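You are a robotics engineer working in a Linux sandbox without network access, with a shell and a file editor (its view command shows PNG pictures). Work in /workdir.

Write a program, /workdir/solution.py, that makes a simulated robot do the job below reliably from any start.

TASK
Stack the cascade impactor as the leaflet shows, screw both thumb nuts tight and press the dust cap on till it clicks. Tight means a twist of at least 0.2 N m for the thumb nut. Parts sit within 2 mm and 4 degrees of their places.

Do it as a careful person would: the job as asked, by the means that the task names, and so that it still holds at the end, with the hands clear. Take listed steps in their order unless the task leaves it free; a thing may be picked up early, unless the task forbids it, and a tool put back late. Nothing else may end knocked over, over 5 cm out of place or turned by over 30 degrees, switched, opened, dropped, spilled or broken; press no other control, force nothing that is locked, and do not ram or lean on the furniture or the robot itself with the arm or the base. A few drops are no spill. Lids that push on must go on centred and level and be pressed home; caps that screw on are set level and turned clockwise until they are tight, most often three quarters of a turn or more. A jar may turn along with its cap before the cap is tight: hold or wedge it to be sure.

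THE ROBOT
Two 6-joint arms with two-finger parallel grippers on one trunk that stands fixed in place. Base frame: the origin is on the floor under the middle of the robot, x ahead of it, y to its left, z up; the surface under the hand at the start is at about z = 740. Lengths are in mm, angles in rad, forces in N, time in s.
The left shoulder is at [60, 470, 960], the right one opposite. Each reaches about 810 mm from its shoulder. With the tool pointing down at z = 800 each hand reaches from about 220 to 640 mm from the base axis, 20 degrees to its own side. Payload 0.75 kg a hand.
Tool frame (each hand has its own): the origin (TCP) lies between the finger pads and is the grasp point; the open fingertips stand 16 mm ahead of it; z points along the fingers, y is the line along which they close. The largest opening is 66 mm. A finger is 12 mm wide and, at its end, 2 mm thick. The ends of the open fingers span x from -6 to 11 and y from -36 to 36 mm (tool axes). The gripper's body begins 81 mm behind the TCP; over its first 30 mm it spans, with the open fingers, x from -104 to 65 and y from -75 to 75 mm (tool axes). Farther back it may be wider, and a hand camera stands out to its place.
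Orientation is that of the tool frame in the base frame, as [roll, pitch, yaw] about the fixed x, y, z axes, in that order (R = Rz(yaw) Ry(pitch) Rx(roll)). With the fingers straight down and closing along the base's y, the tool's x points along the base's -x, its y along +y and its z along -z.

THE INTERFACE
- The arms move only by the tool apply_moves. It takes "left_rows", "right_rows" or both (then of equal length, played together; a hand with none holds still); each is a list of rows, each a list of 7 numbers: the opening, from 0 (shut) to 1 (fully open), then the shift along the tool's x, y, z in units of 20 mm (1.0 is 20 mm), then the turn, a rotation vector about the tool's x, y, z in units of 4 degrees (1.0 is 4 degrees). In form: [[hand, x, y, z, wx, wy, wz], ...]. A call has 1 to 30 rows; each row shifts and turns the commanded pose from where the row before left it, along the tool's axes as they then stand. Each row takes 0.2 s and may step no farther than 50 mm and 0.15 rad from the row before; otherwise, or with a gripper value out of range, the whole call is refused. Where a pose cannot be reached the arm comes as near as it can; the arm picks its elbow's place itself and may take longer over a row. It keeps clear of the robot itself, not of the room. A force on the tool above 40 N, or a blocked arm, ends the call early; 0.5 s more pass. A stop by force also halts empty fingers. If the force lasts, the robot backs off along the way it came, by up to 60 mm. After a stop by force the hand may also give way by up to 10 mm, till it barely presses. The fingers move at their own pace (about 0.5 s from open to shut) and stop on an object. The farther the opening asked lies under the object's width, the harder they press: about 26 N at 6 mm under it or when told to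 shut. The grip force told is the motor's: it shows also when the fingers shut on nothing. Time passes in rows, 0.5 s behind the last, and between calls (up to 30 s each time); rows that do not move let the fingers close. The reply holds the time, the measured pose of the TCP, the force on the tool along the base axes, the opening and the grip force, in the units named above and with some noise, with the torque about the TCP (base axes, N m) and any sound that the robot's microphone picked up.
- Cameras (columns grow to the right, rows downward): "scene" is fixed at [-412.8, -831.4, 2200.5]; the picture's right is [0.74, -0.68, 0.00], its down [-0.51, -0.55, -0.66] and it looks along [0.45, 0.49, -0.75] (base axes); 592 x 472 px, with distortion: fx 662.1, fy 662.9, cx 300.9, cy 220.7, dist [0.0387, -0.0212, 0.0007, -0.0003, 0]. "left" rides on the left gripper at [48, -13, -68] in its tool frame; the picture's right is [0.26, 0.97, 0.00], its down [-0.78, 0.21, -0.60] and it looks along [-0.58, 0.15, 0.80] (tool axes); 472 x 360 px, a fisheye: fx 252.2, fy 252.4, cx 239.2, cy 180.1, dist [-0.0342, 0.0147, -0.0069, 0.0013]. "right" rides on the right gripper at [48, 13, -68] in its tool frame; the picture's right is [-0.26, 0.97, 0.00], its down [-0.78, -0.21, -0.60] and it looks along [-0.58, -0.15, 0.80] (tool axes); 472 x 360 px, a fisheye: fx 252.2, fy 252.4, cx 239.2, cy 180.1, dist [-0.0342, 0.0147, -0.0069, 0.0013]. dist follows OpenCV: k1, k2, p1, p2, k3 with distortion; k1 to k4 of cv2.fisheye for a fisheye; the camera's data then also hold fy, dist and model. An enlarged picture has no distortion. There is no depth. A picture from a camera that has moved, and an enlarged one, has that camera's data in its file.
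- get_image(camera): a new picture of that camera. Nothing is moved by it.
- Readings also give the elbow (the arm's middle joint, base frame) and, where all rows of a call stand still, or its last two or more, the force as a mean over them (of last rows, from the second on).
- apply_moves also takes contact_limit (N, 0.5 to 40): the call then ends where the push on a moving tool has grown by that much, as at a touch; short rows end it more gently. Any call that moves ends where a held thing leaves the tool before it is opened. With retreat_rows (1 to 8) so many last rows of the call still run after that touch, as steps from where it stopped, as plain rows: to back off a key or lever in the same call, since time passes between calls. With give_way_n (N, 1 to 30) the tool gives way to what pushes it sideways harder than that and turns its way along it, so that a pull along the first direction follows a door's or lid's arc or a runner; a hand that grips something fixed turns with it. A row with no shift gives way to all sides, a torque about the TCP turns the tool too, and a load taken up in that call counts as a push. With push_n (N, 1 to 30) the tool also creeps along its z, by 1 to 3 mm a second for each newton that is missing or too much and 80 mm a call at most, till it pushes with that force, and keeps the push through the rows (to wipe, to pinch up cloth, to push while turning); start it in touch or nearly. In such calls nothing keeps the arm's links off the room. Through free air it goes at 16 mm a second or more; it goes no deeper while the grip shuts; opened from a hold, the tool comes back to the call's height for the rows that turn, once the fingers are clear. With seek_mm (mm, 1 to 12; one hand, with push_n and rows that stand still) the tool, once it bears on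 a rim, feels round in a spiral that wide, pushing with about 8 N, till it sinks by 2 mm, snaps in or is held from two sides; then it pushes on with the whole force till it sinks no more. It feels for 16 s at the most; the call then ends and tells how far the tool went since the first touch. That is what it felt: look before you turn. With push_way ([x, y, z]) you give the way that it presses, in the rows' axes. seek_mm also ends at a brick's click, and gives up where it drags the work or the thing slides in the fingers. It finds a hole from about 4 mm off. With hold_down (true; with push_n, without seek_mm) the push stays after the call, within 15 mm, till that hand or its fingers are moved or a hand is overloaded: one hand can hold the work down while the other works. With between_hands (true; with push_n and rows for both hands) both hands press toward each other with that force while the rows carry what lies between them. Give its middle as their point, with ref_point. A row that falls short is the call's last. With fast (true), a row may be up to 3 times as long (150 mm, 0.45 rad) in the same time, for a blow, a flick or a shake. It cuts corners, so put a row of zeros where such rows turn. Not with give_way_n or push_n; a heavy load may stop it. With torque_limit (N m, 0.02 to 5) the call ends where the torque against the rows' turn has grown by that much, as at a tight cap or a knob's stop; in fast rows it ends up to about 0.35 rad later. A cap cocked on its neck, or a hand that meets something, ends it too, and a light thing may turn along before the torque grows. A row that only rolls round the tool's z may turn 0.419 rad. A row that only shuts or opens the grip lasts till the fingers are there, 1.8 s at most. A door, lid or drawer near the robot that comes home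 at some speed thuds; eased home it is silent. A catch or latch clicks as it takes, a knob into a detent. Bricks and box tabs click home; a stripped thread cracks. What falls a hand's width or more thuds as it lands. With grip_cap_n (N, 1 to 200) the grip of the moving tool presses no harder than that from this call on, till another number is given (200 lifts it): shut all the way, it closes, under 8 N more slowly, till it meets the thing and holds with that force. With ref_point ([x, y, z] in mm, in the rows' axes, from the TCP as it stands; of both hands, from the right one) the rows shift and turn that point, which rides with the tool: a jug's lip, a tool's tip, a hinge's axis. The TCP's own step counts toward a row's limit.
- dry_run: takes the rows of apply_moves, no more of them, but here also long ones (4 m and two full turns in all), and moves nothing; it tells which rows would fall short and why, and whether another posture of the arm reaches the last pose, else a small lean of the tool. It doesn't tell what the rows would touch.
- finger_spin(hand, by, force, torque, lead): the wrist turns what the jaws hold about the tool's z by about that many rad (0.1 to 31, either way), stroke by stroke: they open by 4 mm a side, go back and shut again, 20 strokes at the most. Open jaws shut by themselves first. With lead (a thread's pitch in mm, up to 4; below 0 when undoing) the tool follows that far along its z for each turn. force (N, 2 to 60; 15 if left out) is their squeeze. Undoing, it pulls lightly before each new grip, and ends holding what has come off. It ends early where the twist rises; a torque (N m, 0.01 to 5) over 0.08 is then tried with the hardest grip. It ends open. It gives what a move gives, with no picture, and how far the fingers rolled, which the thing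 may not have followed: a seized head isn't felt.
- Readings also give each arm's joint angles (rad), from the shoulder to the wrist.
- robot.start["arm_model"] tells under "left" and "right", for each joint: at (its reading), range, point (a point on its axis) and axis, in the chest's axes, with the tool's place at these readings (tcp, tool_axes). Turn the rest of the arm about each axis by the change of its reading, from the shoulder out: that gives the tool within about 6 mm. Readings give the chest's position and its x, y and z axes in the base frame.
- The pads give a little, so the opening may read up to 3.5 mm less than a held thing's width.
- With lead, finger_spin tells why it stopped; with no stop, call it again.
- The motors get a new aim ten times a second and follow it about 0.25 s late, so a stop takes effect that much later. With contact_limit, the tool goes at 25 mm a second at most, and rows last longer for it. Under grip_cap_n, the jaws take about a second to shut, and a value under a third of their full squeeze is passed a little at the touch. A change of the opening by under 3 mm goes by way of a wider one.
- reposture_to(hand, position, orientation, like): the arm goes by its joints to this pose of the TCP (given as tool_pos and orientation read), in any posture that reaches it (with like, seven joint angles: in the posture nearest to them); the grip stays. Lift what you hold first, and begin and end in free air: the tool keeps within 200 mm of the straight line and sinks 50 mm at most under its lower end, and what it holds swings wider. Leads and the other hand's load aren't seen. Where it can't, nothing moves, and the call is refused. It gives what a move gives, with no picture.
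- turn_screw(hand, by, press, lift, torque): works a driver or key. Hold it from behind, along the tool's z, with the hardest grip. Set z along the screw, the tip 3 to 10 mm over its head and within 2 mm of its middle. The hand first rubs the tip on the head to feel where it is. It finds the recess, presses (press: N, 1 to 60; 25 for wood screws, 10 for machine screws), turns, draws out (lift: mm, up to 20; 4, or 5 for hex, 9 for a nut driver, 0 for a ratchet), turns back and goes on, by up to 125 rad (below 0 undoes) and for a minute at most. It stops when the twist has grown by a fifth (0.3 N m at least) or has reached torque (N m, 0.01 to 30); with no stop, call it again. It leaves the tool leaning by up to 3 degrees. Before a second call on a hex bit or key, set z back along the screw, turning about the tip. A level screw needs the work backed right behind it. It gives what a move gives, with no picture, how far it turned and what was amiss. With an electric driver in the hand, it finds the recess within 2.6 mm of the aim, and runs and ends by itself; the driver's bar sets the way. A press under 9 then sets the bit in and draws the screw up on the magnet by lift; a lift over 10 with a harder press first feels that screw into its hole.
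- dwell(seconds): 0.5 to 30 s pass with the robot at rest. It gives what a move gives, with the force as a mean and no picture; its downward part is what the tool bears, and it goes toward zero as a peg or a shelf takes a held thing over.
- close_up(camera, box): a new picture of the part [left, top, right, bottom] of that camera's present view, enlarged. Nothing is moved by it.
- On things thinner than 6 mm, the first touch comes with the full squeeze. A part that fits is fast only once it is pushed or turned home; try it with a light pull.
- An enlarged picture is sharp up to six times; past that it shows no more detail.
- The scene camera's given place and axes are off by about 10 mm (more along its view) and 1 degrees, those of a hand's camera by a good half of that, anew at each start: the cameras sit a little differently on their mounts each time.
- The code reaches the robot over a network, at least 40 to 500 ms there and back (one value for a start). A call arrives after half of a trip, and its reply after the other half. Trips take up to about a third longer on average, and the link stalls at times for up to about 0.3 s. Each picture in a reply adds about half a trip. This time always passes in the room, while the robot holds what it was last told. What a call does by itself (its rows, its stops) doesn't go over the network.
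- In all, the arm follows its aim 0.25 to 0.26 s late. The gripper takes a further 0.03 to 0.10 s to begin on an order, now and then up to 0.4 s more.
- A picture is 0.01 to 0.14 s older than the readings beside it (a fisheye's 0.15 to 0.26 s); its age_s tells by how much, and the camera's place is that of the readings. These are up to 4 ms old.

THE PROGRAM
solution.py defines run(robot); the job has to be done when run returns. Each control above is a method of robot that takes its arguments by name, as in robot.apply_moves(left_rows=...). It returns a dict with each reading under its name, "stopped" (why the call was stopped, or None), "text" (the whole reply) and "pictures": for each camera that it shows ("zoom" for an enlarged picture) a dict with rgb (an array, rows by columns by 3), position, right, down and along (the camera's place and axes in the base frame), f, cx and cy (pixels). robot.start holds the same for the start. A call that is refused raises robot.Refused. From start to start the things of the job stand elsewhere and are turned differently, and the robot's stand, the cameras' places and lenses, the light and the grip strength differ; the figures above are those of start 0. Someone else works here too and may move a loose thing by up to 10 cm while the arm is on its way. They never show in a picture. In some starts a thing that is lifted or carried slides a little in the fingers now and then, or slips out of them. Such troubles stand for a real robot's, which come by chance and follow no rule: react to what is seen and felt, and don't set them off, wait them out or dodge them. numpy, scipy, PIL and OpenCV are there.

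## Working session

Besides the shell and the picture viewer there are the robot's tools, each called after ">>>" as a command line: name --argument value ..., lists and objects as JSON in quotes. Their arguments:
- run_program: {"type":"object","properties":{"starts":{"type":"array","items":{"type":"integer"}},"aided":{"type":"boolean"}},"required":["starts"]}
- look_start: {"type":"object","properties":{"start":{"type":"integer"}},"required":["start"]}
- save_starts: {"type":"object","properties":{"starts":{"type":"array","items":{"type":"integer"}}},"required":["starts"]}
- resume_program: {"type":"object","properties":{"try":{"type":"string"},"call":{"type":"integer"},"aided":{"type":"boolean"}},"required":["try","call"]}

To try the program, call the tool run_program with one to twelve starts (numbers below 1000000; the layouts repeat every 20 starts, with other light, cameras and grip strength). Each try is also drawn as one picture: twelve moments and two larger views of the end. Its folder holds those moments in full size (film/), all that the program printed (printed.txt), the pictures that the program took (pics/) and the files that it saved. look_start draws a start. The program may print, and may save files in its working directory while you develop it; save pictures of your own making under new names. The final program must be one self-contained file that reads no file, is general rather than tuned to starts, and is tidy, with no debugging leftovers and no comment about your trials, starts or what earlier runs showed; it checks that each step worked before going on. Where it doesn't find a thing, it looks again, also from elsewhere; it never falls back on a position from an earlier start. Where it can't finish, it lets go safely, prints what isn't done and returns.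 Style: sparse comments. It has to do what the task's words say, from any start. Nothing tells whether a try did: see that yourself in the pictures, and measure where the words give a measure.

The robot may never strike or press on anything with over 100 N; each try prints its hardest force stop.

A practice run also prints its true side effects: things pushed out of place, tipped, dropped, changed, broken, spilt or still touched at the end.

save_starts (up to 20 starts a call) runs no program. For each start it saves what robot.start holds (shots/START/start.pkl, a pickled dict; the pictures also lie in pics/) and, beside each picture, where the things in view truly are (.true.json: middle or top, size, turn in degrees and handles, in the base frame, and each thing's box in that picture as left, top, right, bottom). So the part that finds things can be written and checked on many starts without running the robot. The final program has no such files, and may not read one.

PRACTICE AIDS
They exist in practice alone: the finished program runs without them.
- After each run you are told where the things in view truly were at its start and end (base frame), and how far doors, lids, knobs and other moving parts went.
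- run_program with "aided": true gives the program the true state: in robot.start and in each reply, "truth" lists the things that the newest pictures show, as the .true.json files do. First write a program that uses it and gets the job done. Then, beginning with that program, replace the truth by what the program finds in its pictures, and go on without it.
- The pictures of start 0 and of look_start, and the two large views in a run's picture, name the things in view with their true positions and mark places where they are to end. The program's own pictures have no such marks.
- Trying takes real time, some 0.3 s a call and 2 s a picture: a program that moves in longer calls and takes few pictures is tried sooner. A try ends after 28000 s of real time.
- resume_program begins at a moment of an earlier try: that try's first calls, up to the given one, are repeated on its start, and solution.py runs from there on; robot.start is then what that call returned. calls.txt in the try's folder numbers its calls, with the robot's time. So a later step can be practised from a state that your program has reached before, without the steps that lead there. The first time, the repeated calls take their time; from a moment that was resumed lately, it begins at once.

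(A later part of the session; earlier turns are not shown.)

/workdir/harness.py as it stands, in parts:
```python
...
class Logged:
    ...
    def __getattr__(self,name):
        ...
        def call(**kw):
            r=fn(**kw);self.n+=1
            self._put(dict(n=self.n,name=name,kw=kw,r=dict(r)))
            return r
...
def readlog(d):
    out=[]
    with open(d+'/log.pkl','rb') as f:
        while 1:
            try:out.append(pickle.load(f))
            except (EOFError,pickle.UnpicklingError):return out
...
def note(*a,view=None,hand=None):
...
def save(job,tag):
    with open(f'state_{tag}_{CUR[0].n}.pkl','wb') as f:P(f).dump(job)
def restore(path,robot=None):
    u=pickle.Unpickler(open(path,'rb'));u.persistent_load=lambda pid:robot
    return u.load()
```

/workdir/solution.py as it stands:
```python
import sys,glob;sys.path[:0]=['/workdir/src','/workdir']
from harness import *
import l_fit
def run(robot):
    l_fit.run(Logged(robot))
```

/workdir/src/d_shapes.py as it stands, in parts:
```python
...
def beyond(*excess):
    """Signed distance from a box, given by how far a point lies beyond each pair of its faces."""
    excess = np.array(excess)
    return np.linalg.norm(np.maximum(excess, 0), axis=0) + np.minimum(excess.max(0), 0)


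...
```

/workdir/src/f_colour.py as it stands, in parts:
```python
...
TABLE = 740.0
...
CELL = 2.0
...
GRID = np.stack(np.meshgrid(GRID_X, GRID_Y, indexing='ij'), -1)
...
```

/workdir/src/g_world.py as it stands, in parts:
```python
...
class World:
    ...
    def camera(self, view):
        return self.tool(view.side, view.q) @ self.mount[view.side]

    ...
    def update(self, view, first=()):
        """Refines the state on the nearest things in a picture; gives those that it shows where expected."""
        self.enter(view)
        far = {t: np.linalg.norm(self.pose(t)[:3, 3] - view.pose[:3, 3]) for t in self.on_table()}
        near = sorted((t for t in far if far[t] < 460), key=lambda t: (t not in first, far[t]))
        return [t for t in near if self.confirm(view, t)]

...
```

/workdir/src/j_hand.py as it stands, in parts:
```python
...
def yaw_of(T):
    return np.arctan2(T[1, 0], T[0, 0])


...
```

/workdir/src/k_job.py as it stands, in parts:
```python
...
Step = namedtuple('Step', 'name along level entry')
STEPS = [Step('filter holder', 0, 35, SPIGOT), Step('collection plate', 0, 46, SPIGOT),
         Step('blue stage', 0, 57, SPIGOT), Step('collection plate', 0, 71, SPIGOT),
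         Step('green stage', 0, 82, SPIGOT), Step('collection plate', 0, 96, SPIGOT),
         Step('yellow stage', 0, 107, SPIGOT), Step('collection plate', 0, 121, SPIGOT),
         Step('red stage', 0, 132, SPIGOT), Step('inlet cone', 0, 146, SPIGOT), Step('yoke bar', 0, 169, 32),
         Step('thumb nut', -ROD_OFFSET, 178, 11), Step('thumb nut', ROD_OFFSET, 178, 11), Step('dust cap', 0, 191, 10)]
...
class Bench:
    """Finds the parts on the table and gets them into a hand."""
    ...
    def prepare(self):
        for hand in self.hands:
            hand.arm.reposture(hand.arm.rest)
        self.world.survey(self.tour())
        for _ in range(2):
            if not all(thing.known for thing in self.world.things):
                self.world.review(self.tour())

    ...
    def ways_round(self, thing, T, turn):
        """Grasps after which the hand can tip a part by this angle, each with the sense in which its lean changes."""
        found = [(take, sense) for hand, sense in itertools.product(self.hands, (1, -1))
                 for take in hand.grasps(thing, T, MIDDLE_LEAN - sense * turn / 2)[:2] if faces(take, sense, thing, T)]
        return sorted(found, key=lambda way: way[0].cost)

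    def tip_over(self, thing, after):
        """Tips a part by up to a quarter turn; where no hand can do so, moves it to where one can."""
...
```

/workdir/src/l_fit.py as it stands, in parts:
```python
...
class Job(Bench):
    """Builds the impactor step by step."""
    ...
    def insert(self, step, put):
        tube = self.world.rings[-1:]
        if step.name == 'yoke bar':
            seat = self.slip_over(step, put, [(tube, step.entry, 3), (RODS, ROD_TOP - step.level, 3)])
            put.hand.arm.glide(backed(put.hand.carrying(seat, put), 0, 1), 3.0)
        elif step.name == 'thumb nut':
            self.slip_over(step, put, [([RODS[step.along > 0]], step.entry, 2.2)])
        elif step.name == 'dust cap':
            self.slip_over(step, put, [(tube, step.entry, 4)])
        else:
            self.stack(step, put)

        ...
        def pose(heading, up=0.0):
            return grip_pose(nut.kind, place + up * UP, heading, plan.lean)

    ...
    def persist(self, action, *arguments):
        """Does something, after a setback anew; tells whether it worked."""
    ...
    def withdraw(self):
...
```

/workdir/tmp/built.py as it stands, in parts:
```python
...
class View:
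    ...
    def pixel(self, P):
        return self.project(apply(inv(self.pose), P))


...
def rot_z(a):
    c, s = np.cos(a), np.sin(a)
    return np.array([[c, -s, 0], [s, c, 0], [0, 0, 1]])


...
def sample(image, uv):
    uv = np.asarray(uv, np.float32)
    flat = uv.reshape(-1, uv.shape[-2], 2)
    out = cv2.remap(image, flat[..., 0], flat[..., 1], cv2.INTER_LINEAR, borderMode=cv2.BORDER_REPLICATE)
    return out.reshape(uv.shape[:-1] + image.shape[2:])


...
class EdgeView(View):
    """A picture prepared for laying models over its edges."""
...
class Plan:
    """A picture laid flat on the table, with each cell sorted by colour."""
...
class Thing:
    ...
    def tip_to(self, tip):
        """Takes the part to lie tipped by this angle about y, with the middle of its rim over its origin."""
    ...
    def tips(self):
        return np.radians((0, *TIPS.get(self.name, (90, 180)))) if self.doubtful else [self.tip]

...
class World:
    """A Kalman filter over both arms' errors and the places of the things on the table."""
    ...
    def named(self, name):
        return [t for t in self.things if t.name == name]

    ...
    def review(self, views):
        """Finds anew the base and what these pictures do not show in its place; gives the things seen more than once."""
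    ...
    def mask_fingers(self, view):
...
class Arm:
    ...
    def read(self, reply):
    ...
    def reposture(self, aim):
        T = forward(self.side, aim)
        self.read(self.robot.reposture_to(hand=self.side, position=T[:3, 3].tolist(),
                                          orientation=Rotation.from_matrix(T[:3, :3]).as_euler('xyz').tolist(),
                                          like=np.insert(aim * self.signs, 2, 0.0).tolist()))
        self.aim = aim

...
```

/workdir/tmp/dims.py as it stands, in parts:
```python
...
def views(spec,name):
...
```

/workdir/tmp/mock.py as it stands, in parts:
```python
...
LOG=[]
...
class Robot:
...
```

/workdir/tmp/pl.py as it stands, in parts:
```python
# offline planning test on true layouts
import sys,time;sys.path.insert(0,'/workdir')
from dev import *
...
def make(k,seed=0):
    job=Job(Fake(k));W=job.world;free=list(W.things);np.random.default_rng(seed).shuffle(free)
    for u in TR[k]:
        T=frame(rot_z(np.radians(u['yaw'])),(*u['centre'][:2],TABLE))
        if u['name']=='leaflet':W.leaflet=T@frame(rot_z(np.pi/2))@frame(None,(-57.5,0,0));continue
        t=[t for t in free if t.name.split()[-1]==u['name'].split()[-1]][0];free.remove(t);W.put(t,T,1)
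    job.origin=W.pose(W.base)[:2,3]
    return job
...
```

```bash
cd /workdir && export OMP_NUM_THREADS=1 && sed -i 's/r=fn(\*\*kw);self.n+=1/r=self.last=fn(**kw);self.n+=1/' harness.py && cat > tmp/full.py <<'E'
import sys,os;sys.path[:0]=['/workdir/src','/workdir']
from harness import *
import l_fit
from l_fit import *
SETS=[('thumb nut','blue stage'),('dust cap','collection plate'),('inlet cone','filter holder')]
def tipping(robot,names):
    job=Job(robot);job.prepare();W=job.world;ex=World.examine
    def examine(s,view,thing):
        T,before=s.pose(thing),thing.tip;ok=ex(s,view,thing)
        tr=min(robot.last['truth'],key=lambda t:np.linalg.norm(T[:3,3]-t['centre']))
        note('TRUE',tr['name'],tr['tilt'],tr['yaw'],tr['centre'],'thought',round(np.degrees(thing.tip)),s.x[thing.slot]*[1,1,57.3])
        if abs(np.degrees(thing.tip)-tr['tilt'])>15:
            thing.doubtful=True;tip=min(thing.tips(),key=lambda a:abs(np.degrees(a)-tr['tilt']));note('WRONG')
            thing.doubtful=False;thing.tip_to(tip);s.put(thing,T,2);ok=ex(s,view,thing) and tip==before;thing.doubtful=False
        return ok
    World.examine=examine
    def bring(thing,goal):
        for _ in range(6):
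            if abs(thing.tip-goal)<0.5:return
            job.tip_over(thing,goal if abs(thing.tip-goal)<2.5 else np.pi/2)
            note('tipped',thing.name,round(np.degrees(thing.tip)),[(t['tilt'],t['centre']) for t in robot.last['truth'] if thing.name[:4] in t['name']])
    l_fit.TRIES=3
    for name in names:
        thing=min(W.named(name),key=lambda t:np.linalg.norm(W.x[t.slot][:2]-(380,0)))
        for goal in (np.pi/2,np.pi,0.0) if name!='inlet cone' else (np.pi/2,0.0):
            note('GOAL',name,round(np.degrees(goal)))
            job.persist(bring,thing,goal)
            save(job,'t')
            if goal:job.persist(job.recover)
    job.withdraw()
def run(robot):
    k=int(os.getcwd().split('start')[-1])
    if 1000<=k<2000:tipping(Logged(robot),SETS[(k-1000)//100])
    else:l_fit.run(Logged(robot))
E
cp tmp/full.py solution.py; cat tmp/pl.py | head -30
```

```text
# offline planning test on true layouts
import sys,time;sys.path.insert(0,'/workdir')
from dev import *
from l_fit import *
class Fake:
    def __init__(s,k):s.start=pickle.load(open(f'/workdir/shots/{k}/start.pkl','rb'))
def make(k,seed=0):
    job=Job(Fake(k));W=job.world;free=list(W.things);np.random.default_rng(seed).shuffle(free)
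    for u in TR[k]:
        T=frame(rot_z(np.radians(u['yaw'])),(*u['centre'][:2],TABLE))
        if u['name']=='leaflet':W.leaflet=T@frame(rot_z(np.pi/2))@frame(None,(-57.5,0,0));continue
        t=[t for t in free if t.name.split()[-1]==u['name'].split()[-1]][0];free.remove(t);W.put(t,T,1)
    job.origin=W.pose(W.base)[:2,3]
    return job
if __name__=='__main__':
  for k in map(int,sys.argv[1:]):
    job=make(k);W=job.world;out=[];t0=time.time()
    for step in STEPS:
        ways=job.ways_in(step);things=[t for t in W.named(step.name) if t in W.on_table()]
        if not things:out.append('none');continue
        plans=cheapest(t for thing in things for t in job.direct(thing,W.pose(thing),ways));tag=''
        for thing in things if ways else []:
            r=job.relay(thing,ways,plans[0].cost-4 if plans else np.inf)
            if r:
                tag=f'[{r[0].take.hand.arm.side[0]}{r[0].cost:.0f}]';W.put(thing,r[1],1);plans=job.direct(thing,W.pose(thing),job.ways_in(step));break
        if plans:
            p=plans[0];out.append(f'{tag}{p.take.hand.arm.side[0].upper()}{np.degrees(p.put.lean):.0f}:{p.cost:.0f}');t=p.thing
        else:out.append(f'FAIL{len(ways)}');t=things[0]
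        t.loose=False
        if 'nut' in step.name:
```

```bash
cd /workdir && export OMP_NUM_THREADS=1 && python - <<'E'
s=open('tmp/mock.py').read()
i=s.index('for k in map(int,sys.argv[1:]):')
open('tmp/mock2.py','w').write(s[:i]+'''
def exam(s,v,t):t.doubtful=False;return True
World.examine=exam
for k in map(int,sys.argv[1:]):
    job=make(k%20);R=job.robot=Robot(job);W=job.world
    for h in job.hands:h.arm.robot=R;h.arm.reposture(h.arm.rest)
    for name in ('thumb nut','blue stage','dust cap','collection plate','inlet cone','filter holder'):
        thing=min(W.named(name),key=lambda t:np.linalg.norm(W.x[t.slot][:2]-(380,0)));t0=time.time();LOG.clear()
        try:
          for goal in (np.pi/2,np.pi,0.0) if name!='inlet cone' else (np.pi/2,0.0):
            for _ in range(6):
                if abs(thing.tip-goal)<0.5:break
                job.tip_over(thing,goal if abs(thing.tip-goal)<2.5 else np.pi/2)
        except Setback as e:print('SETBACK',e);[setattr(h.arm,'load',None) for h in job.hands]
        print(k,name,'cpu',round(time.time()-t0),[(a[2][0],round(a[3][0]),a[4][:3].round().astype(int).tolist()) for a in LOG if a[0]=='=='],flush=True)
''')
E
time python tmp/mock2.py 0 7 & time python tmp/mock2.py 9 11; wait
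```

```text
0 thumb nut cpu 2 [('r', 2, [-110, 0, -37]), ('r', 0, [0, 0, -30]), ('r', 0, [0, 0, -30]), ('r', 0, [0, 0, -30]), ('r', 0, [0, 0, -30]), ('r', 0, [0, 0, -30]), ('r', 0, [0, 0, -30]), ('r', 2, [0, -110, 53])]
9 thumb nut cpu 3 [('r', 3, [110, 135, -37]), ('r', 1, [135, 135, 0]), ('r', 1, [135, 135, 0]), ('r', 1, [135, 135, 0]), ('r', 1, [135, 135, 0]), ('r', 1, [135, 135, 0]), ('r', 1, [135, 135, 0]), ('r', 3, [135, 110, 53])]
0 blue stage cpu 3 [('r', 2, [-110, 0, -37]), ('r', 4, [180, 120, 53]), ('r', 4, [120, 180, -37]), ('r', 2, [0, 130, 53])]
9 blue stage cpu 6 [('r', 2, [-70, 315, 53]), ('r', 3, [135, -60, -37]), ('r', 3, [130, 135, 53]), ('r', 2, [315, 120, -37])]
0 dust cap cpu 5 [('r', 2, [110, 315, 53]), ('r', 1, [135, 135, -30]), ('r', 1, [135, 135, -30]), ('r', 1, [135, 135, -30]), ('r', 1, [135, 135, -30]), ('r', 1, [135, 135, -30]), ('r', 1, [135, 135, -30]), ('r', 2, [135, 100, 53])]
9 dust cap cpu 6 [('r', 4, [0, 180, -37]), ('r', 5, [180, 135, 0]), ('r', 4, [315, -30, 53]), ('r', 5, [-30, 315, -37]), ('r', 4, [315, 150, -37])]
0 collection plate cpu 7 [('l', 3, [-90, 45, -37]), ('l', 1, [225, 225, 0]), ('l', 1, [225, 225, 0]), ('l', 1, [225, 225, 0]), ('l', 1, [225, 225, 0]), ('l', 1, [225, 225, 0]), ('l', 1, [225, 225, 0]), ('l', 3, [45, -90, 53])]
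0 inlet cone cpu 1 [('l', 2, [-120, 0, -37]), ('l', 2, [0, -140, 53])]
9 collection plate cpu 5 [('l', 2, [60, 225, 53]), ('l', 3, [45, 40, -37]), ('l', 3, [40, 45, 53]), ('l', 2, [225, 40, -37])]
9 inlet cone cpu 1 [('r', 6, [160, 360, 53]), ('r', 4, [360, -100, -37])]
0 filter holder cpu 3 [('r', 3, [-120, 315, 53]), ('r', 3, [315, -70, 53]), ('r', 3, [-70, 315, -37]), ('r', 2, [315, 110, -37])]
9 filter holder cpu 3 [('r', 4, [130, 0, -37]), ('r', 1, [0, 0, 0]), ('r', 1, [0, 0, 0]), ('r', 1, [0, 0, 0]), ('r', 1, [0, 0, 0]), ('r', 1, [0, 0, 0]), ('r', 1, [0, 0, 0]), ('r', 3, [0, 120, 53])]
7 thumb nut cpu 3 [('r', 2, [-70, 0, -37]), ('r', 0, [0, 0, 0]), ('r', 0, [0, 0, 0]), ('r', 0, [0, 0, 0]), ('r', 0, [0, 0, 0]), ('r', 0, [0, 0, 0]), ('r', 0, [0, 0, 0]), ('r', 2, [0, -70, 53])]
7 blue stage cpu 3 [('r', 5, [100, 90, -37]), ('r', 3, [90, -40, -37]), ('r', 4, [-40, 90, 53]), ('r', 4, [90, -70, 53])]
11 thumb nut cpu 3 [('r', 2, [70, 315, 53]), ('r', 3, [315, -50, 53]), ('r', 3, [-50, 315, -37]), ('r', 2, [315, 70, -37])]
11 blue stage cpu 3 [('r', 2, [80, 0, -37]), ('r', 0, [0, 0, -30]), ('r', 0, [0, 0, -30]), ('r', 0, [0, 0, -30]), ('r', 0, [0, 0, -30]), ('r', 0, [0, 0, -30]), ('r', 0, [0, 0, -30]), ('r', 2, [0, -90, 53])]
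7 dust cap cpu 4 [('r', 2, [-40, 135, -37]), ('r', 3, [315, -40, 53]), ('r', 3, [-40, 315, -37]), ('r', 2, [315, 120, -37])]
11 dust cap cpu 3 [('r', 2, [150, 0, -37]), ('r', 0, [0, 0, -30]), ('r', 0, [0, 0, -30]), ('r', 0, [0, 0, -30]), ('r', 0, [0, 0, -30]), ('r', 0, [0, 0, -30]), ('r', 0, [0, 0, -30]), ('r', 2, [0, 150, 53])]
11 collection plate cpu 6 [('l', 4, [-100, 45, -37]), ('l', 1, [225, 225, 0]), ('l', 1, [225, 225, 0]), ('l', 1, [225, 225, 0]), ('l', 1, [225, 225, 0]), ('l', 1, [225, 225, 0]), ('l', 1, [225, 225, 0]), ('l', 3, [45, -90, 53])]
11 inlet cone cpu 1 [('l', 3, [-70, 45, -37]), ('l', 2, [45, -120, 53])]
11 filter holder cpu 3 [('r', 2, [130, 0, -37]), ('r', 0, [0, 0, 0]), ('r', 0, [0, 0, 0]), ('r', 0, [0, 0, 0]), ('r', 0, [0, 0, 0]), ('r', 0, [0, 0, 0]), ('r', 0, [0, 0, 0]), ('r', 2, [0, 130, 53])]
7 collection plate cpu 12 [('r', 5, [-10, 135, -37]), ('l', 2, [315, 315, 25]), ('l', 2, [315, 315, 25]), ('l', 2, [315, 315, 25]), ('l', 2, [315, 315, 25]), ('l', 2, [315, 315, 25]), ('l', 2, [315, 315, 25]), ('r', 4, [135, -20, 53])]
7 inlet cone cpu 2 [('l', 2, [-150, 0, -37]), ('l', 2, [0, -160, 53])]
7 filter holder cpu 4 [('r', 2, [-30, 90, -37]), ('r', 3, [90, -50, -37]), ('r', 3, [90, 90, 53]), ('r', 2, [90, -30, 53])]
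real	0m42.982s
user	0m38.551s
sys	0m1.117s

real	0m50.265s
user	0m42.865s
sys	0m1.805s
```

```bash
cd /workdir && export OMP_NUM_THREADS=1 && python - <<'E'
s=open('tmp/full.py').read()
s=s.replace("""    def bring(thing,goal):
""","""    def bring(thing,goal):
        Job.ways_round=lambda s,t,T,turn:Bench.ways_round(s,t,T,-abs(turn) if goal and 'cone' not in t.name else turn)
""")
open('tmp/full.py','w').write(s)
s=open('tmp/mock2.py').read()
s=s.replace("""            for _ in range(6):
""","""            Job.ways_round=lambda s,t,T,turn:Bench.ways_round(s,t,T,-abs(turn) if goal and 'cone' not in t.name else turn)
            for _ in range(6):
""")
open('tmp/mock2.py','w').write(s)
E
cp tmp/full.py solution.py; python tmp/mock2.py 0 & python tmp/mock2.py 7; wait; cat tmp/lf2.py; ls runs/024_start14 runs/024_start11
```

```text
0 thumb nut cpu 3 [('r', 3, [50, 270, 53]), ('r', 3, [270, 100, 53]), ('r', 4, [-110, 270, -37]), ('r', 2, [270, 60, -37])]
7 thumb nut cpu 4 [('r', 3, [-70, 90, -37]), ('r', 3, [90, -20, -37]), ('r', 3, [70, 90, 53]), ('r', 2, [90, -70, 53])]
7 blue stage cpu 3 [('r', 4, [100, 90, -37]), ('r', 3, [90, -40, -37]), ('r', 4, [-40, 90, 53]), ('r', 4, [90, -70, 53])]
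0 blue stage cpu 4 [('r', 3, [-110, 0, -37]), ('r', 4, [180, 120, 53]), ('r', 4, [120, 180, -37]), ('r', 2, [0, 130, 53])]
0 dust cap cpu 4 [('r', 3, [90, 135, -37]), ('r', 2, [315, -70, 53]), ('r', 2, [-70, 315, -37]), ('r', 2, [135, -60, 53])]
7 dust cap cpu 5 [('r', 2, [-40, 135, -37]), ('r', 3, [315, -40, 53]), ('r', 3, [-40, 315, -37]), ('r', 2, [315, 120, -37])]
0 collection plate cpu 4 [('l', 3, [-110, 270, 53]), ('l', 4, [270, -90, 53]), ('l', 4, [-90, 270, -37]), ('l', 3, [270, 50, -37])]
0 inlet cone cpu 2 [('l', 2, [-120, 0, -37]), ('l', 2, [0, -140, 53])]
7 collection plate cpu 6 [('r', 3, [-10, 90, -37]), ('r', 3, [90, -60, -37]), ('r', 4, [0, 90, 53]), ('r', 2, [90, 150, 53])]
7 inlet cone cpu 1 [('l', 2, [-150, 0, -37]), ('l', 2, [0, -160, 53])]
0 filter holder cpu 3 [('r', 3, [-120, 270, 53]), ('r', 3, [270, 110, 53]), ('r', 3, [110, 270, -37]), ('r', 2, [270, 30, -37])]
7 filter holder cpu 4 [('r', 3, [-30, 90, -37]), ('r', 3, [90, 130, -37]), ('r', 3, [130, 90, 53]), ('r', 2, [90, -40, 53])]
import sys,glob;sys.path[:0]=['/workdir/src','/workdir']
from harness import *
from l_fit import *
import g_world,f_colour
np.set_printoptions(precision=1,suppress=True,linewidth=200)
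def readn(d,n):
    out=[]
    with open(d+'/log.pkl','rb') as f:
        for _ in range(n):out.append(pickle.load(f))
    return out
def tour(run):
    L=readn('runs/'+run,29)
    class R: start=L[0]['r']
    w=World();arms={s:Arm(s,R,w) for s in SHOULDER};views=[]
    for d in L[1:]:
        r=d['r']
        if d['name']=='get_image':
            a=arms[d['kw']['camera']];v=EdgeView(r['pictures'][a.side]);v.side,v.q,v.gap=a.side,a.q,a.gap;views.append(v)
        else:
            for a in arms.values():a.read(r)
    for s in SHOULDER:w.find_mount([v for v in views if v.side==s])
    for v in views:w.mask_fingers(v)
    return w,views
if __name__=='__main__':
  for run in sys.argv[1:]:
    w,views=tour(run)
    for v in views:w.anchor(v)
    plans=w.locate(views,w.things)
    pickle.dump([(p.seen,p.colour['mat'],v.pose) for p,v in zip(plans,views)],open(f'tmp/plans_{run}.pkl','wb'))
    print(run,find_leaflet(plans)[:3,3])
runs/024_start11:
calls.txt
film
film.png
log.pkl
looks.pkl
out.txt
pics
printed.txt
solution.py
state_0_28.pkl
state_10_322.pkl
state_11_350.pkl
state_1_51.pkl
state_2_72.pkl
state_3_105.pkl
state_4_127.pkl
state_5_151.pkl
state_6_186.pkl
state_7_230.pkl
state_8_256.pkl
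state_9_294.pkl
state_x_362.pkl
state_x_457.pkl
state_x_493.pkl
state_x_528.pkl
state_x_563.pkl
state_x_598.pkl
state_x_633.pkl

runs/024_start14:
calls.txt
film
film.png
log.pkl
looks.pkl
out.txt
pics
printed.txt
solution.py
state_0_28.pkl
state_10_347.pkl
state_11_378.pkl
state_1_88.pkl
state_2_115.pkl
state_3_159.pkl
state_4_183.pkl
state_5_209.pkl
state_6_235.pkl
state_7_256.pkl
state_8_298.pkl
state_9_321.pkl
state_x_31.pkl
state_x_601.pkl
state_x_638.pkl
state_x_675.pkl
state_x_717.pkl
state_x_754.pkl
state_x_791.pkl
state_x_828.pkl
```

```bash
cd /workdir && export OMP_NUM_THREADS=1 && cat > tmp/rv.py <<'E'
# rv.py RUN N : replays the review that followed the setback at call N
import sys,glob;sys.path[:0]=['/workdir/src','/workdir']
from harness import *
from l_fit import *
np.set_printoptions(precision=1,suppress=True,linewidth=200)
d='runs/'+sys.argv[1];L=readlog(d)
for n in map(int,sys.argv[2:]):
    job=restore(f'{d}/state_x_{n}.pkl');W=job.world;views=[];arms={h.arm.side:h.arm for h in job.hands};tr={}
    for t in W.things:
        if not hasattr(t,'tip'):
            so=t.solids;t.tip=None;t.tip_to(0.0);t.doubtful=not t.loose and not t.built_in
            if t is W.base:t.solids=so
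    for x in L[n+1:]:
        r=x['r']
        if x['name']=='get_image':
            a=arms[x['kw']['camera']];v=EdgeView(r['pictures'][a.side]);v.side,v.q,v.gap=a.side,a.q,a.gap;W.mask_fingers(v)
            if a.pose[2,3]>960 and a.gap>64:views.append(v)
            for t in r.get('truth',[]):tr[t['name'],tuple(t['centre'])]=t
            if len(views)==12:break
        else:
            for a in arms.values():a.read(r)
    for t in W.things:t.loose=not t.built_in
    t0=time.time();print([t.name for t in W.review(views)],time.time()-t0)
    print([(t['name'],t['centre'],t['yaw'],t['tilt']) for t in tr.values() if t['foot_top_z'][0]<745])
E
python tmp/rv.py 024_start14 601 675 31 & python tmp/rv.py 024_start11 362 457 > tmp/o.txt; wait; echo; cat tmp/o.txt
```

```text
review [('dust cap', 6), ('base', 0), ('thumb nut', 4), ('thumb nut', 0)] lost ['base', 'thumb nut']
found [('base', True, 10, 0, array([415.6,  38.1, 107.5])), ('thumb nut', True, 0, 46, array([480.1, 127.1,  82.5]))]
['dust cap', 'base', 'thumb nut'] 14.926230192184448
[('impactor base', [409.0, 37.0, 834.0], -73.0, 0), ('thumb nut', [241.0, -45.0, 747.0], 17.0, 0), ('dust cap', [424.0, -92.0, 748.0], -164.0, 0), ('leaflet', [583.0, -80.0, 888.0], -90.0, 0), ('head stand', [235.0, 670.0, 788.0], 0.0, 0)]
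review [('dust cap', 6), ('base', 0), ('thumb nut', 5), ('thumb nut', 0)] lost ['base', 'thumb nut']
found [('base', True, 10, 0, array([415.2,  35.7, 125.3])), ('thumb nut', True, 2, 90, array([246.2, -51.7,  81. ]))]
['dust cap', 'base', 'thumb nut', 'thumb nut'] 22.457248210906982
[('impactor base', [409.0, 37.0, 834.0], -73.0, 0), ('thumb nut', [241.0, -45.0, 747.0], 17.0, 0), ('dust cap', [424.0, -92.0, 748.0], -164.0, 0), ('leaflet', [583.0, -80.0, 888.0], -90.0, 0)]
review [('red stage', 2), ('blue stage', 6), ('yellow stage', 2), ('filter holder', 0), ('green stage', 3), ('yoke bar', 5), ('dust cap', 7), ('base', 0), ('inlet cone', 4), ('collection plate', 6), ('collection plate', 6), ('collection plate', 5), ('collection plate', 5), ('thumb nut', 5), ('thumb nut', 6)] lost ['filter holder', 'base']
found [('filter holder', True, 6, 0, array([ 487.5, -437.2,    0. ])), ('base', True, 12, 0, array([410.1,  27.3, 124.6]))]
['red stage', 'blue stage', 'yellow stage', 'filter holder', 'green stage', 'yoke bar', 'dust cap', 'base', 'inlet cone', 'collection plate', 'collection plate', 'collection plate', 'collection plate', 'thumb nut', 'thumb nut'] 10.737999200820923
[('impactor base', [404.0, 26.0, 834.0], -56.0, 0), ('filter holder', [477.0, -436.0, 748.0], 153.0, 0), ('collection plate', [445.0, -219.0, 748.0], 2.0, 0), ('jet stage', [538.0, 175.0, 749.0], 171.0, 0), ('collection plate', [414.0, 166.0, 748.0], 102.0, 0), ('jet stage', [417.0, -317.0, 749.0], 36.0, 0), ('collection plate', [247.0, 61.0, 748.0], -8.0, 0), ('jet stage', [291.0, 248.0, 749.0], -130.0, 0), ('collection plate', [305.0, 156.0, 748.0], -102.0, 0), ('jet stage', [286.0, -259.0, 749.0], 28.0, 0), ('inlet cone', [492.0, 256.0, 767.0], -41.0, 0), ('yoke bar', [295.0, -80.0, 744.0], -90.0, 0),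 ('thumb nut', [241.0, -45.0, 747.0], 17.0, 0), ('thumb nut', [347.0, -126.0, 747.0], 58.0, 0), ('dust cap', [424.0, -92.0, 748.0], -164.0, 0), ('leaflet', [583.0, -80.0, 888.0], -90.0, 0)]

review [('dust cap', 1), ('base', 0), ('thumb nut', 0), ('thumb nut', 4)] lost ['dust cap', 'base', 'thumb nut']
found [('dust cap', True, 3, 0, array([ 262.3, -333.8,    0.1])), ('base', True, 11, 0, array([396.1, -23.6, 108.3])), ('thumb nut', True, 6, 0, array([ 472.8, -245.3,   -0. ]))]
['dust cap', 'base', 'thumb nut', 'thumb nut'] 24.523179531097412
[('impactor base', [391.0, -24.0, 834.0], -72.0, 0), ('thumb nut', [592.0, -300.0, 747.0], 115.0, 0), ('thumb nut', [469.0, -245.0, 747.0], 136.0, 180), ('dust cap', [257.0, -332.0, 748.0], 165.0, 0), ('leaflet', [583.0, -30.0, 888.0], -90.0, 0), ('head stand', [235.0, 720.0, 788.0], 0.0, 0)]
review [('dust cap', 2), ('base', 0), ('thumb nut', 0), ('thumb nut', 3)] lost ['base', 'thumb nut']
found [('base', True, 10, 0, array([391.2, -24.7, 103.7])), ('thumb nut', True, 0, 90, array([409.6,  75.5, -23.6]))]
['dust cap', 'base', 'thumb nut'] 14.450405359268188
[('impactor base', [385.0, -24.0, 834.0], -77.0, 0), ('dust cap', [257.0, -332.0, 748.0], 165.0, 0), ('leaflet', [583.0, -30.0, 888.0], -90.0, 0), ('thumb nut', [592.0, -300.0, 747.0], 115.0, 0), ('head stand', [235.0, 720.0, 788.0], 0.0, 0)]
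```

```bash
cd /workdir && export OMP_NUM_THREADS=1 && python - <<'E'
s=open('tmp/rv.py').read()
s=s.replace("    t0=time.time();","""    print('base before',W.x[W.base.slot]*[1,1,57.3])
    c0=World.candidates
    def cand(s,v,p,t):
        r=c0(s,v,p,t)
        if r and VERB:print('  ',t.name,round(np.degrees(t.tip)),views.index(v),[(round(f.match,2),f.points,f.pose[:3,3].round().tolist(),round(np.degrees(yaw_of(f.pose)))) for f in r])
        return r
    W.candidates=cand.__get__(W)
    t0=time.time();""").replace("d='runs/'","VERB='-v' in sys.argv and not sys.argv.remove('-v')\nd='runs/'")
open('tmp/rv.py','w').write(s)
E
python tmp/rv.py 024_start14 675 -v | sed 's/np.float64//g' & python tmp/rv.py 024_start14 601 -v | sed 's/np.float64//g' > tmp/o.txt; wait; echo; cat tmp/o.txt
```

```text
base before [416.6  36.  124.7]
review [('dust cap', 6), ('base', 0), ('thumb nut', 5), ('thumb nut', 0)] lost ['base', 'thumb nut']
   thumb nut 0 2 [((0.95), 115, [247.0, -48.0, 738.0], 0), ((0.46), 105, [455.0, 24.0, 725.0], 0)]
   thumb nut 0 3 [((0.89), 72, [241.0, -55.0, 727.0], 0)]
   thumb nut 0 5 [((0.91), 101, [246.0, -47.0, 734.0], 0)]
   thumb nut 0 8 [((0.84), 102, [250.0, -54.0, 750.0], 0)]
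   thumb nut 0 9 [((0.86), 102, [249.0, -47.0, 743.0], 0)]
   thumb nut 0 10 [((0.92), 100, [246.0, -43.0, 733.0], 0)]
   thumb nut 46 2 [((0.64), 147, [454.0, -95.0, 726.0], -36), ((0.48), 97, [245.0, -64.0, 731.0], 80), ((0.42), 100, [449.0, 37.0, 740.0], 139)]
   thumb nut 46 3 [((0.56), 66, [238.0, -57.0, 729.0], 41), ((0.54), 147, [480.0, -290.0, 725.0], -39), ((0.52), 131, [440.0, -234.0, 757.0], -137), ((0.48), 129, [487.0, -246.0, 743.0], -23), ((0.47), 147, [463.0, -292.0, 728.0], -121), ((0.46), 128, [555.0, 391.0, 727.0], 80)]
   thumb nut 46 5 [((0.8), 101, [241.0, -53.0, 724.0], 57)]
   thumb nut 46 8 [((0.59), 129, [541.0, -53.0, 720.0], 2), ((0.52), 98, [247.0, -37.0, 729.0], -79)]
   thumb nut 46 9 [((0.77), 100, [238.0, -37.0, 724.0], -40), ((0.68), 140, [423.0, 126.0, 729.0], 97), ((0.63), 129, [400.0, 120.0, 720.0], 64), ((0.52), 131, [484.0, 250.0, 724.0], 27)]
   thumb nut 46 10 [((0.8), 100, [244.0, -40.0, 731.0], -59), ((0.58), 129, [481.0, 105.0, 725.0], 95), ((0.57), 129, [433.0, 116.0, 741.0], 37)]
   thumb nut 46 11 [((0.61), 146, [571.0, 383.0, 743.0], 99)]
   thumb nut 90 2 [((0.79), 102, [244.0, -69.0, 726.0], 80), ((0.73), 146, [490.0, -64.0, 736.0], 25), ((0.64), 145, [436.0, 49.0, 747.0], 24), ((0.5), 138, [426.0, -90.0, 757.0], 19)]
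   thumb nut 90 3 [((0.63), 131, [440.0, -262.0, 722.0], -177), ((0.59), 131, [501.0, -255.0, 721.0], -170), ((0.57), 76, [251.0, -37.0, 757.0], 43), ((0.45), 90, [537.0, 395.0, 742.0], 81), ((0.43), 159, [477.0, -285.0, 720.0], -60)]
   thumb nut 90 8 [((0.59), 114, [249.0, -50.0, 742.0], -78), ((0.44), 96, [535.0, -73.0, 754.0], 179)]
   thumb nut 90 9 [((0.63), 131, [485.0, 219.0, 724.0], -13), ((0.44), 146, [395.0, 120.0, 746.0], 14), ((0.44), 116, [239.0, -38.0, 732.0], -40)]
   thumb nut 90 10 [((0.78), 147, [435.0, 166.0, 747.0], -19), ((0.74), 147, [424.0, 125.0, 721.0], -18), ((0.54), 131, [485.0, 107.0, 729.0], 144), ((0.49), 145, [242.0, -43.0, 726.0], 55)]
   thumb nut 180 2 [((0.49), 155, [250.0, -34.0, 751.0], 0), ((0.42), 156, [455.0, 23.0, 725.0], 0)]
   thumb nut 180 3 [((0.49), 128, [253.0, -34.0, 754.0], 0)]
   thumb nut 180 5 [((0.42), 152, [241.0, -52.0, 724.0], 0)]
   thumb nut 180 7 [((0.45), 155, [449.0, 78.0, 721.0], 0)]
   thumb nut 180 8 [((0.46), 159, [246.0, -32.0, 726.0], 0)]
   thumb nut 180 9 [((0.43), 157, [249.0, -47.0, 741.0], 0)]
   thumb nut 180 10 [((0.46), 153, [243.0, -40.0, 727.0], 0)]
found [('base', True, 10, 0, array([415.2,  35.7, 125.3])), ('thumb nut', True, 2, 90, array([246.2, -51.7,  81. ]))]
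['dust cap', 'base', 'thumb nut', 'thumb nut'] 19.274333715438843
[('impactor base', [409.0, 37.0, 834.0], -73.0, 0), ('thumb nut', [241.0, -45.0, 747.0], 17.0, 0), ('dust cap', [424.0, -92.0, 748.0], -164.0, 0), ('leaflet', [583.0, -80.0, 888.0], -90.0, 0)]

base before [408.9  25.8 123.9]
review [('dust cap', 6), ('base', 0), ('thumb nut', 4), ('thumb nut', 0)] lost ['base', 'thumb nut']
   base 0 10 [((0.78), 1307, [415.0, 38.0, 739.0], 107), ((0.77), 1307, [415.0, 38.0, 739.0], 107), ((0.54), 1438, [415.0, 37.0, 717.0], 106)]
   thumb nut 0 2 [((0.78), 115, [249.0, -33.0, 751.0], 0), ((0.43), 115, [457.0, 19.0, 726.0], 0)]
   thumb nut 0 4 [((0.9), 101, [247.0, -48.0, 736.0], 0)]
   thumb nut 0 8 [((0.87), 106, [247.0, -36.0, 731.0], 0)]
   thumb nut 0 10 [((0.88), 101, [246.0, -41.0, 731.0], 0)]
   thumb nut 0 11 [((0.9), 100, [245.0, -44.0, 732.0], 0)]
   thumb nut 46 1 [((0.67), 147, [445.0, -108.0, 718.0], -123), ((0.55), 135, [455.0, -93.0, 753.0], -136)]
   thumb nut 46 2 [((0.64), 124, [459.0, -112.0, 719.0], -20), ((0.62), 99, [250.0, -28.0, 751.0], 81), ((0.5), 145, [421.0, -61.0, 758.0], -40), ((0.46), 115, [193.0, 218.0, 757.0], 156), ((0.44), 101, [453.0, 32.0, 741.0], 139), ((0.43), 116, [510.0, -100.0, 728.0], -176)]
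   thumb nut 46 3 [((0.51), 129, [442.0, -18.0, 723.0], -97)]
   thumb nut 46 4 [((0.69), 100, [245.0, -59.0, 722.0], 79), ((0.54), 129, [445.0, -31.0, 753.0], -23)]
   thumb nut 46 7 [((0.48), 130, [446.0, 89.0, 731.0], 23)]
   thumb nut 46 8 [((0.61), 99, [248.0, -48.0, 740.0], -98)]
   thumb nut 46 9 [((0.65), 146, [428.0, 153.0, 726.0], 69), ((0.65), 147, [409.0, 159.0, 726.0], 55)]
   thumb nut 46 10 [((0.81), 101, [244.0, -37.0, 727.0], -60), ((0.74), 106, [480.0, 127.0, 728.0], 82), ((0.66), 126, [458.0, 144.0, 724.0], 37)]
   thumb nut 46 11 [((0.77), 101, [242.0, -43.0, 730.0], -20), ((0.57), 146, [464.0, 401.0, 728.0], 118), ((0.54), 145, [253.0, 401.0, 729.0], 81), ((0.54), 145, [429.0, 402.0, 729.0], 100)]
   thumb nut 90 1 [((0.67), 107, [471.0, -130.0, 726.0], -172), ((0.66), 147, [429.0, -75.0, 751.0], 4), ((0.47), 112, [397.0, -134.0, 727.0], -180)]
   thumb nut 90 2 [((0.74), 147, [508.0, -97.0, 728.0], 25), ((0.61), 101, [247.0, -68.0, 730.0], 99), ((0.56), 144, [425.0, -81.0, 745.0], -79), ((0.54), 131, [458.0, 21.0, 724.0], -153), ((0.52), 145, [199.0, 227.0, 752.0], 175)]
   thumb nut 90 4 [((0.59), 114, [245.0, -59.0, 729.0], 81), ((0.46), 146, [456.0, -51.0, 727.0], 24)]
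   thumb nut 90 7 [((0.5), 155, [443.0, 50.0, 754.0], 120)]
   thumb nut 90 8 [((0.61), 107, [249.0, -57.0, 748.0], -80)]
   thumb nut 90 9 [((0.58), 148, [402.0, 166.0, 730.0], 1)]
   thumb nut 90 10 [((0.62), 147, [445.0, 150.0, 723.0], -18), ((0.61), 124, [448.0, 200.0, 750.0], -22)]
   thumb nut 90 11 [((0.69), 147, [463.0, 59.0, 736.0], 141), ((0.47), 146, [248.0, -48.0, 738.0], 75), ((0.42), 99, [189.0, -21.0, 745.0], 59)]
   thumb nut 180 2 [((0.54), 154, [249.0, -47.0, 740.0], 0)]
   thumb nut 180 4 [((0.44), 153, [244.0, -55.0, 726.0], 0)]
   thumb nut 180 8 [((0.54), 156, [248.0, -49.0, 743.0], 0)]
   thumb nut 180 10 [((0.43), 151, [247.0, -38.0, 726.0], 0)]
   thumb nut 180 11 [((0.45), 154, [242.0, -42.0, 726.0], 0)]
found [('base', True, 10, 0, array([415.6,  38.1, 107.5])), ('thumb nut', True, 0, 46, array([480.1, 127.1,  82.5]))]
['dust cap', 'base', 'thumb nut'] 15.78560996055603
[('impactor base', [409.0, 37.0, 834.0], -73.0, 0), ('thumb nut', [241.0, -45.0, 747.0], 17.0, 0), ('dust cap', [424.0, -92.0, 748.0], -164.0, 0), ('leaflet', [583.0, -80.0, 888.0], -90.0, 0), ('head stand', [235.0, 670.0, 788.0], 0.0, 0)]
```

```bash
cd /workdir && export OMP_NUM_THREADS=1 && cat ed.py && grep -l "review" runs/*/out.txt | while read f; do echo $(dirname $f) $(ls $(dirname $f) | grep state_x | sed 's/state_x_//;s/.pkl//' | sort -n | tr '\n' ' '); done
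```

```text
def sub(f,a,b,n=1):
    f=[g for g in __import__('glob').glob('/workdir/src/'+f+'_*.py')][0] if len(f)==1 else f
    s=open(f).read();assert s.count(a)>=1,(f,a);assert n!=1 or s.count(a)==1,(f,a,s.count(a));open(f,'w').write(s.replace(a,b))
def between(f,a,z,b):
    "replaces from the start of a up to the start of z"
    f=__import__('glob').glob('/workdir/src/'+f+'_*.py')[0]
    s=open(f).read();assert s.count(a)==1,(a,s.count(a));i=s.index(a);j=s.index(z,i);open(f,'w').write(s[:i]+b+s[j:])
runs/019_start8 495 575 617 653 689 723 758
runs/021_start0 115 396 530 640 1002
runs/021_start1 442 576
runs/021_start2 158 375 426 475 527 579 628 679
runs/021_start3 205 271 410 463 514 565 618 671 724
runs/021_start4 276 709
runs/021_start6 73 108 372 695 826 1032
runs/024_start10 283
runs/024_start11 362 457 493 528 563 598 633
runs/024_start13 292 533 588 619 650 681 712 743
runs/024_start14 31 601 638 675 717 754 791 828
runs/024_start19 32 527 844
runs/024_start3 767
runs/024_start7 519 578
```

```bash
cd /workdir && export OMP_NUM_THREADS=1 && cat > tmp/tours.py <<'E'
# caches the tours of logged runs with calibrated poses: tmp/tours/RUN_N.pkl
import sys,glob,os;sys.path[:0]=['/workdir/src','/workdir']
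from harness import *
from l_fit import *
import g_world;g_world.note=lambda *a,**k:None
os.makedirs('tmp/tours',exist_ok=True)
for run in sys.argv[1:]:
  d='runs/'+run;L=readlog(d)
  for f in sorted(glob.glob(d+'/state_x_*'),key=lambda f:int(f.split('_')[-1][:-4]))[:4]+glob.glob(d+'/state_0_*'):
    n=int(f.split('_')[-1][:-4]) if '_x_' in f else 0
    job=restore(f);W=job.world;raw=[];arms={h.arm.side:h.arm for h in job.hands};tr={}
    for t in W.things:
        if not hasattr(t,'tip'):
            so=t.solids;t.tip=None;t.tip_to(0.0);t.doubtful=not t.loose and not t.built_in
            if t is W.base:t.solids=so
    for x in L[n+1:]:
        r=x['r']
        if x['name']=='get_image':
            a=arms[x['kw']['camera']]
            if a.pose[2,3]>940 and a.gap>64:
                raw.append((r['pictures'][a.side],a.side,a.q,a.gap))
                for t in r.get('truth',[]):tr[t['name'],tuple(t['centre'])]=t
            if len(raw)==12:break
        else:
            for a in arms.values():a.read(r)
    for t in W.things:t.loose=not t.built_in
    if len(raw)==12:pickle.dump((W,raw,list(tr.values()),job.done,job.mounted),open(f'tmp/tours/{run}_{n}.pkl','wb'))
E
python tmp/tours.py 024_start{10,11,13,14,15,16} & python tmp/tours.py 024_start{18,19,2,3,5,7}; wait; ls tmp/tours | wc -l
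cat > tmp/slab.py <<'E'
import sys,glob,os;sys.path[:0]=['/workdir/src','/workdir']
from harness import *
from l_fit import *
np.set_printoptions(precision=1,suppress=True,linewidth=200)
def load(f):
    W,raw,tr,done,mounted=pickle.load(open(f,'rb'));views=[]
    for pic,side,q,gap in raw:
        v=EdgeView(pic);v.side,v.q,v.gap=side,q,gap;W.mask_fingers(v);views.append(v)
    return W,views,tr,done,mounted
def grain(view):
    p=Plan(view,13.6);tone=np.log(sample(view.smooth,view.pixel(np.dstack([GRID, np.full(GRID.shape[:2], TABLE + 13.6)])))+6)
    gx,gy=cv2.Sobel(tone,-1,0,1)/8,cv2.Sobel(tone,-1,1,0)/8
    g=((gx+1j*gy)**2).sum(-1)
    return p.seen*g/((gx*gx+gy*gy).sum(-1)+0.004),p.seen
def find(gs,yaws):
    G=sum(g for g,s in gs)/(sum(s*1. for g,s in gs)+2);G=cv2.GaussianBlur(np.dstack([G.real,G.imag]).astype(np.float32),(0,0),1.0)
    E=SHAPES['base'][0].fixed;E=E[E[:,2]>13.5];out=[]
    for yaw in yaws:
        R=rot_z(yaw);k=np.round(E[:,:2]@R[:2,:2].T/CELL).astype(int)+45;t=E[:,3:5]@R[:2,:2].T
        K=np.zeros((91,91,2),np.float32);K[k[:,0],k[:,1]]=np.c_[t[:,1]**2-t[:,0]**2,-2*t[:,0]*t[:,1]]/len(E)
        out.append(sum(cv2.filter2D(G[...,c],-1,K[...,c],borderType=cv2.BORDER_CONSTANT) for c in (0,1)))
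    return np.array(out)
if __name__=='__main__':
  for f in sorted(glob.glob('tmp/tours/*.pkl'))[int(sys.argv[1])::2]:
    W,views,tr,done,m=load(f);W.base.known=False
    for v in views:W.update(v)
    for v in views:v.pose=W.camera(v)
    yaws=np.radians(np.arange(0,180,3));t0=time.time();S=find([grain(v) for v in views],yaws);t0=time.time()-t0
    a,i,j=np.unravel_index(S.argmax(),S.shape);b=[t for t in tr if 'base' in t['name']][0]
    far=np.linalg.norm(GRID-GRID[i,j],axis=-1)>25
    print(f[10:-4],done,round(float(S.max()),2),round(float(S[:,far].max()),2),GRID[i,j]-b['centre'][:2],(np.degrees(yaws[a])-b['yaw']+90)%180-90,round(t0,1),flush=True)
E
python tmp/slab.py 0 & python tmp/slab.py 1; wait
```

```text
31
024_start10_283 9 0.35 0.34 [-248.  123.] 0.0 3.0
024_start10_0 0 0.37 0.32 [4. 6.] 0.0 2.9
024_start11_362 11 0.35 0.21 [5. 0.] 0.0 2.9
024_start11_0 0 0.39 0.22 [5. 0.] -1.0 3.0
024_start11_493 11 0.35 0.21 [ 7. -2.] -1.0 2.6
024_start11_457 11 0.35 0.24 [7. 0.] -1.0 3.2
024_start13_0 0 0.38 0.21 [6. 0.] 0.0 2.7
024_start11_528 11 0.34 0.21 [ 7. -4.] -1.0 3.2
024_start13_533 12 0.39 0.21 [3. 1.] 0.0 3.2
024_start13_292 11 0.32 0.21 [4. 0.] 0.0 3.2
024_start13_619 12 0.37 0.21 [3. 1.] 0.0 2.5
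024_start13_588 12 0.37 0.21 [3. 1.] 0.0 2.6
024_start14_31 0 0.42 0.23 [6. 2.] 2.0 2.7
024_start14_0 0 0.42 0.23 [6. 2.] 2.0 2.7
024_start14_638 11 0.35 0.2 [7. 1.] 1.0 2.9
024_start14_601 11 0.34 0.23 [7. 1.] 1.0 3.5
024_start15_0 0 0.37 0.32 [ 2. -3.] -1.0 3.2
024_start14_675 11 0.35 0.2 [7. 1.] 1.0 3.3
024_start18_0 0 0.38 0.27 [-1. -1.] 0.0 3.4
024_start16_0 0 0.38 0.31 [-5.  0.] -1.0 2.8
024_start19_32 0 0.4 0.29 [ 4. -7.] -1.0 3.2
024_start19_0 0 0.4 0.29 [ 4. -5.] -1.0 3.5
024_start19_844 13 0.33 0.29 [-1. -4.] 0.0 3.0
024_start19_527 11 0.34 0.28 [ 4. -6.] 0.0 2.7
024_start3_0 0 0.36 0.21 [6. 1.] 0.0 3.4
024_start2_0 0 0.43 0.24 [ 2. -4.] 0.0 2.7
024_start3_767 12 0.32 0.2 [6. 0.] 0.0 2.9
024_start5_0 0 0.37 0.31 [3. 0.] 0.0 2.7
024_start7_519 11 0.4 0.24 [-1.  1.] 0.0 2.4
024_start7_0 0 0.4 0.27 [-2.  0.] 0.0 2.6
024_start7_578 11 0.37 0.22 [-2.  1.] 0.0 2.9
```

```bash
cd /workdir && export OMP_NUM_THREADS=1 && cat > tmp/slab2.py <<'E'
import sys;sys.path.insert(0,'/workdir/tmp')
from slab import *
def find2(plans,yaws):
    mat = sum(p.colour['mat'] * 1.0 for p in plans) / np.clip(sum(p.seen * 1.0 for p in plans), 1, 3)
    mat = np.minimum(mat, 1).astype(np.float32)
    x, y = np.mgrid[-55:56, -55:56] * CELL;out=[]
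    for yaw in yaws:
        d=beyond(np.abs(x * np.cos(yaw) + y * np.sin(yaw))-70, np.abs(y * np.cos(yaw) - x * np.sin(yaw))-45)
        under,around=d<0,(d>=0)&(d<14)
        out.append(cv2.filter2D(mat,-1,(around/around.sum()-under/under.sum()).astype(np.float32),borderType=cv2.BORDER_CONSTANT))
    return np.array(out),mat
for f in sorted(glob.glob('tmp/tours/*.pkl'))[int(sys.argv[1])::2]:
    W,views,tr,done,m=load(f);W.base.known=False
    for v in views:W.update(v)
    for v in views:v.pose=W.camera(v)
    yaws=np.radians(np.arange(0,180,3));S,mat=find2([Plan(v) for v in views],yaws);S1=find([grain(v) for v in views],yaws);o=[]
    for S in (S,S+2*S1):
        a,i,j=np.unravel_index(S.argmax(),S.shape);b=[t for t in tr if 'base' in t['name']][0]
        far=np.linalg.norm(GRID-GRID[i,j],axis=-1)>45
        o+=[round(float(S.max()),2),round(float(S[:,far].max()),2),GRID[i,j]-b['centre'][:2],round((np.degrees(yaws[a])-b['yaw']+90)%180-90),'|']
    print(f[10:-4],done,*o,flush=True)
E
python tmp/slab2.py 0 & python tmp/slab2.py 1; wait
```

```text
024_start10_283 9 0.66 0.44 [4. 3.] 0 | 1.34 1.02 [4. 3.] 0 |
024_start10_0 0 0.71 0.46 [4. 6.] 0 | 1.45 0.89 [4. 6.] 0 |
024_start11_362 11 0.72 0.48 [5. 0.] 0 | 1.42 0.71 [5. 0.] 0 |
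024_start11_0 0 0.69 0.5 [5. 0.] 2 | 1.48 0.73 [5. 0.] -1 |
024_start11_457 11 0.62 0.47 [5. 0.] 2 | 1.29 0.87 [5. 0.] 2 |
024_start11_493 11 0.64 0.49 [ 5. -2.] -1 | 1.33 0.74 [ 7. -2.] -1 |
024_start11_528 11 0.69 0.48 [ 7. -4.] -1 | 1.37 0.71 [ 7. -4.] -1 |
024_start13_0 0 0.68 0.49 [ 4. -2.] 0 | 1.42 0.74 [6. 0.] 0 |
024_start13_533 12 0.66 0.47 [3. 1.] 0 | 1.44 0.75 [3. 1.] 0 |
024_start13_292 11 0.6 0.46 [4. 0.] 0 | 1.25 0.69 [4. 0.] 0 |
024_start13_619 12 0.6 0.47 [3. 1.] 0 | 1.33 0.67 [3. 1.] 0 |
024_start13_588 12 0.58 0.48 [3. 1.] 0 | 1.33 0.72 [3. 1.] 0 |
024_start14_31 0 0.81 0.46 [6. 2.] 2 | 1.65 0.82 [6. 2.] 2 |
024_start14_0 0 0.79 0.47 [6. 2.] 2 | 1.63 0.8 [6. 2.] 2 |
024_start14_638 11 0.63 0.48 [5. 1.] 1 | 1.33 0.72 [7. 1.] 1 |
024_start14_601 11 0.6 0.48 [7. 1.] 1 | 1.28 0.8 [7. 1.] 1 |
024_start15_0 0 0.76 0.47 [ 2. -3.] -1 | 1.51 0.91 [ 2. -3.] -1 |
024_start14_675 11 0.64 0.47 [5. 1.] 1 | 1.33 0.76 [7. 1.] 1 |
024_start18_0 0 0.84 0.48 [-1. -1.] 0 | 1.6 0.78 [-1. -1.] 0 |
024_start16_0 0 0.9 0.5 [-5.  0.] -1 | 1.66 0.92 [-5.  0.] -1 |
024_start19_32 0 0.74 0.46 [ 4. -7.] -1 | 1.53 0.93 [ 4. -7.] -1 |
024_start19_0 0 0.74 0.48 [ 4. -5.] -1 | 1.53 0.89 [ 4. -5.] -1 |
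024_start19_844 13 0.66 0.46 [-1. -4.] -3 | 1.32 0.9 [-1. -4.] 0 |
024_start19_527 11 0.65 0.47 [ 2. -6.] 0 | 1.32 0.92 [ 4. -6.] 0 |
024_start3_0 0 0.81 0.5 [4. 1.] -3 | 1.52 0.83 [6. 1.] 0 |
024_start2_0 0 0.9 0.45 [ 2. -4.] 0 | 1.76 0.79 [ 2. -4.] 0 |
024_start5_0 0 0.78 0.51 [3. 0.] 0 | 1.53 0.97 [3. 0.] 0 |
024_start3_767 12 0.71 0.48 [6. 0.] 0 | 1.36 0.74 [6. 0.] 0 |
024_start7_519 11 0.82 0.45 [-1.  1.] 0 | 1.62 0.7 [-1.  1.] 0 |
024_start7_0 0 0.9 0.45 [-2.  0.] 0 | 1.7 0.8 [-2.  0.] 0 |
024_start7_578 11 0.84 0.44 [-4.  1.] 0 | 1.56 0.73 [-2.  1.] 0 |
```

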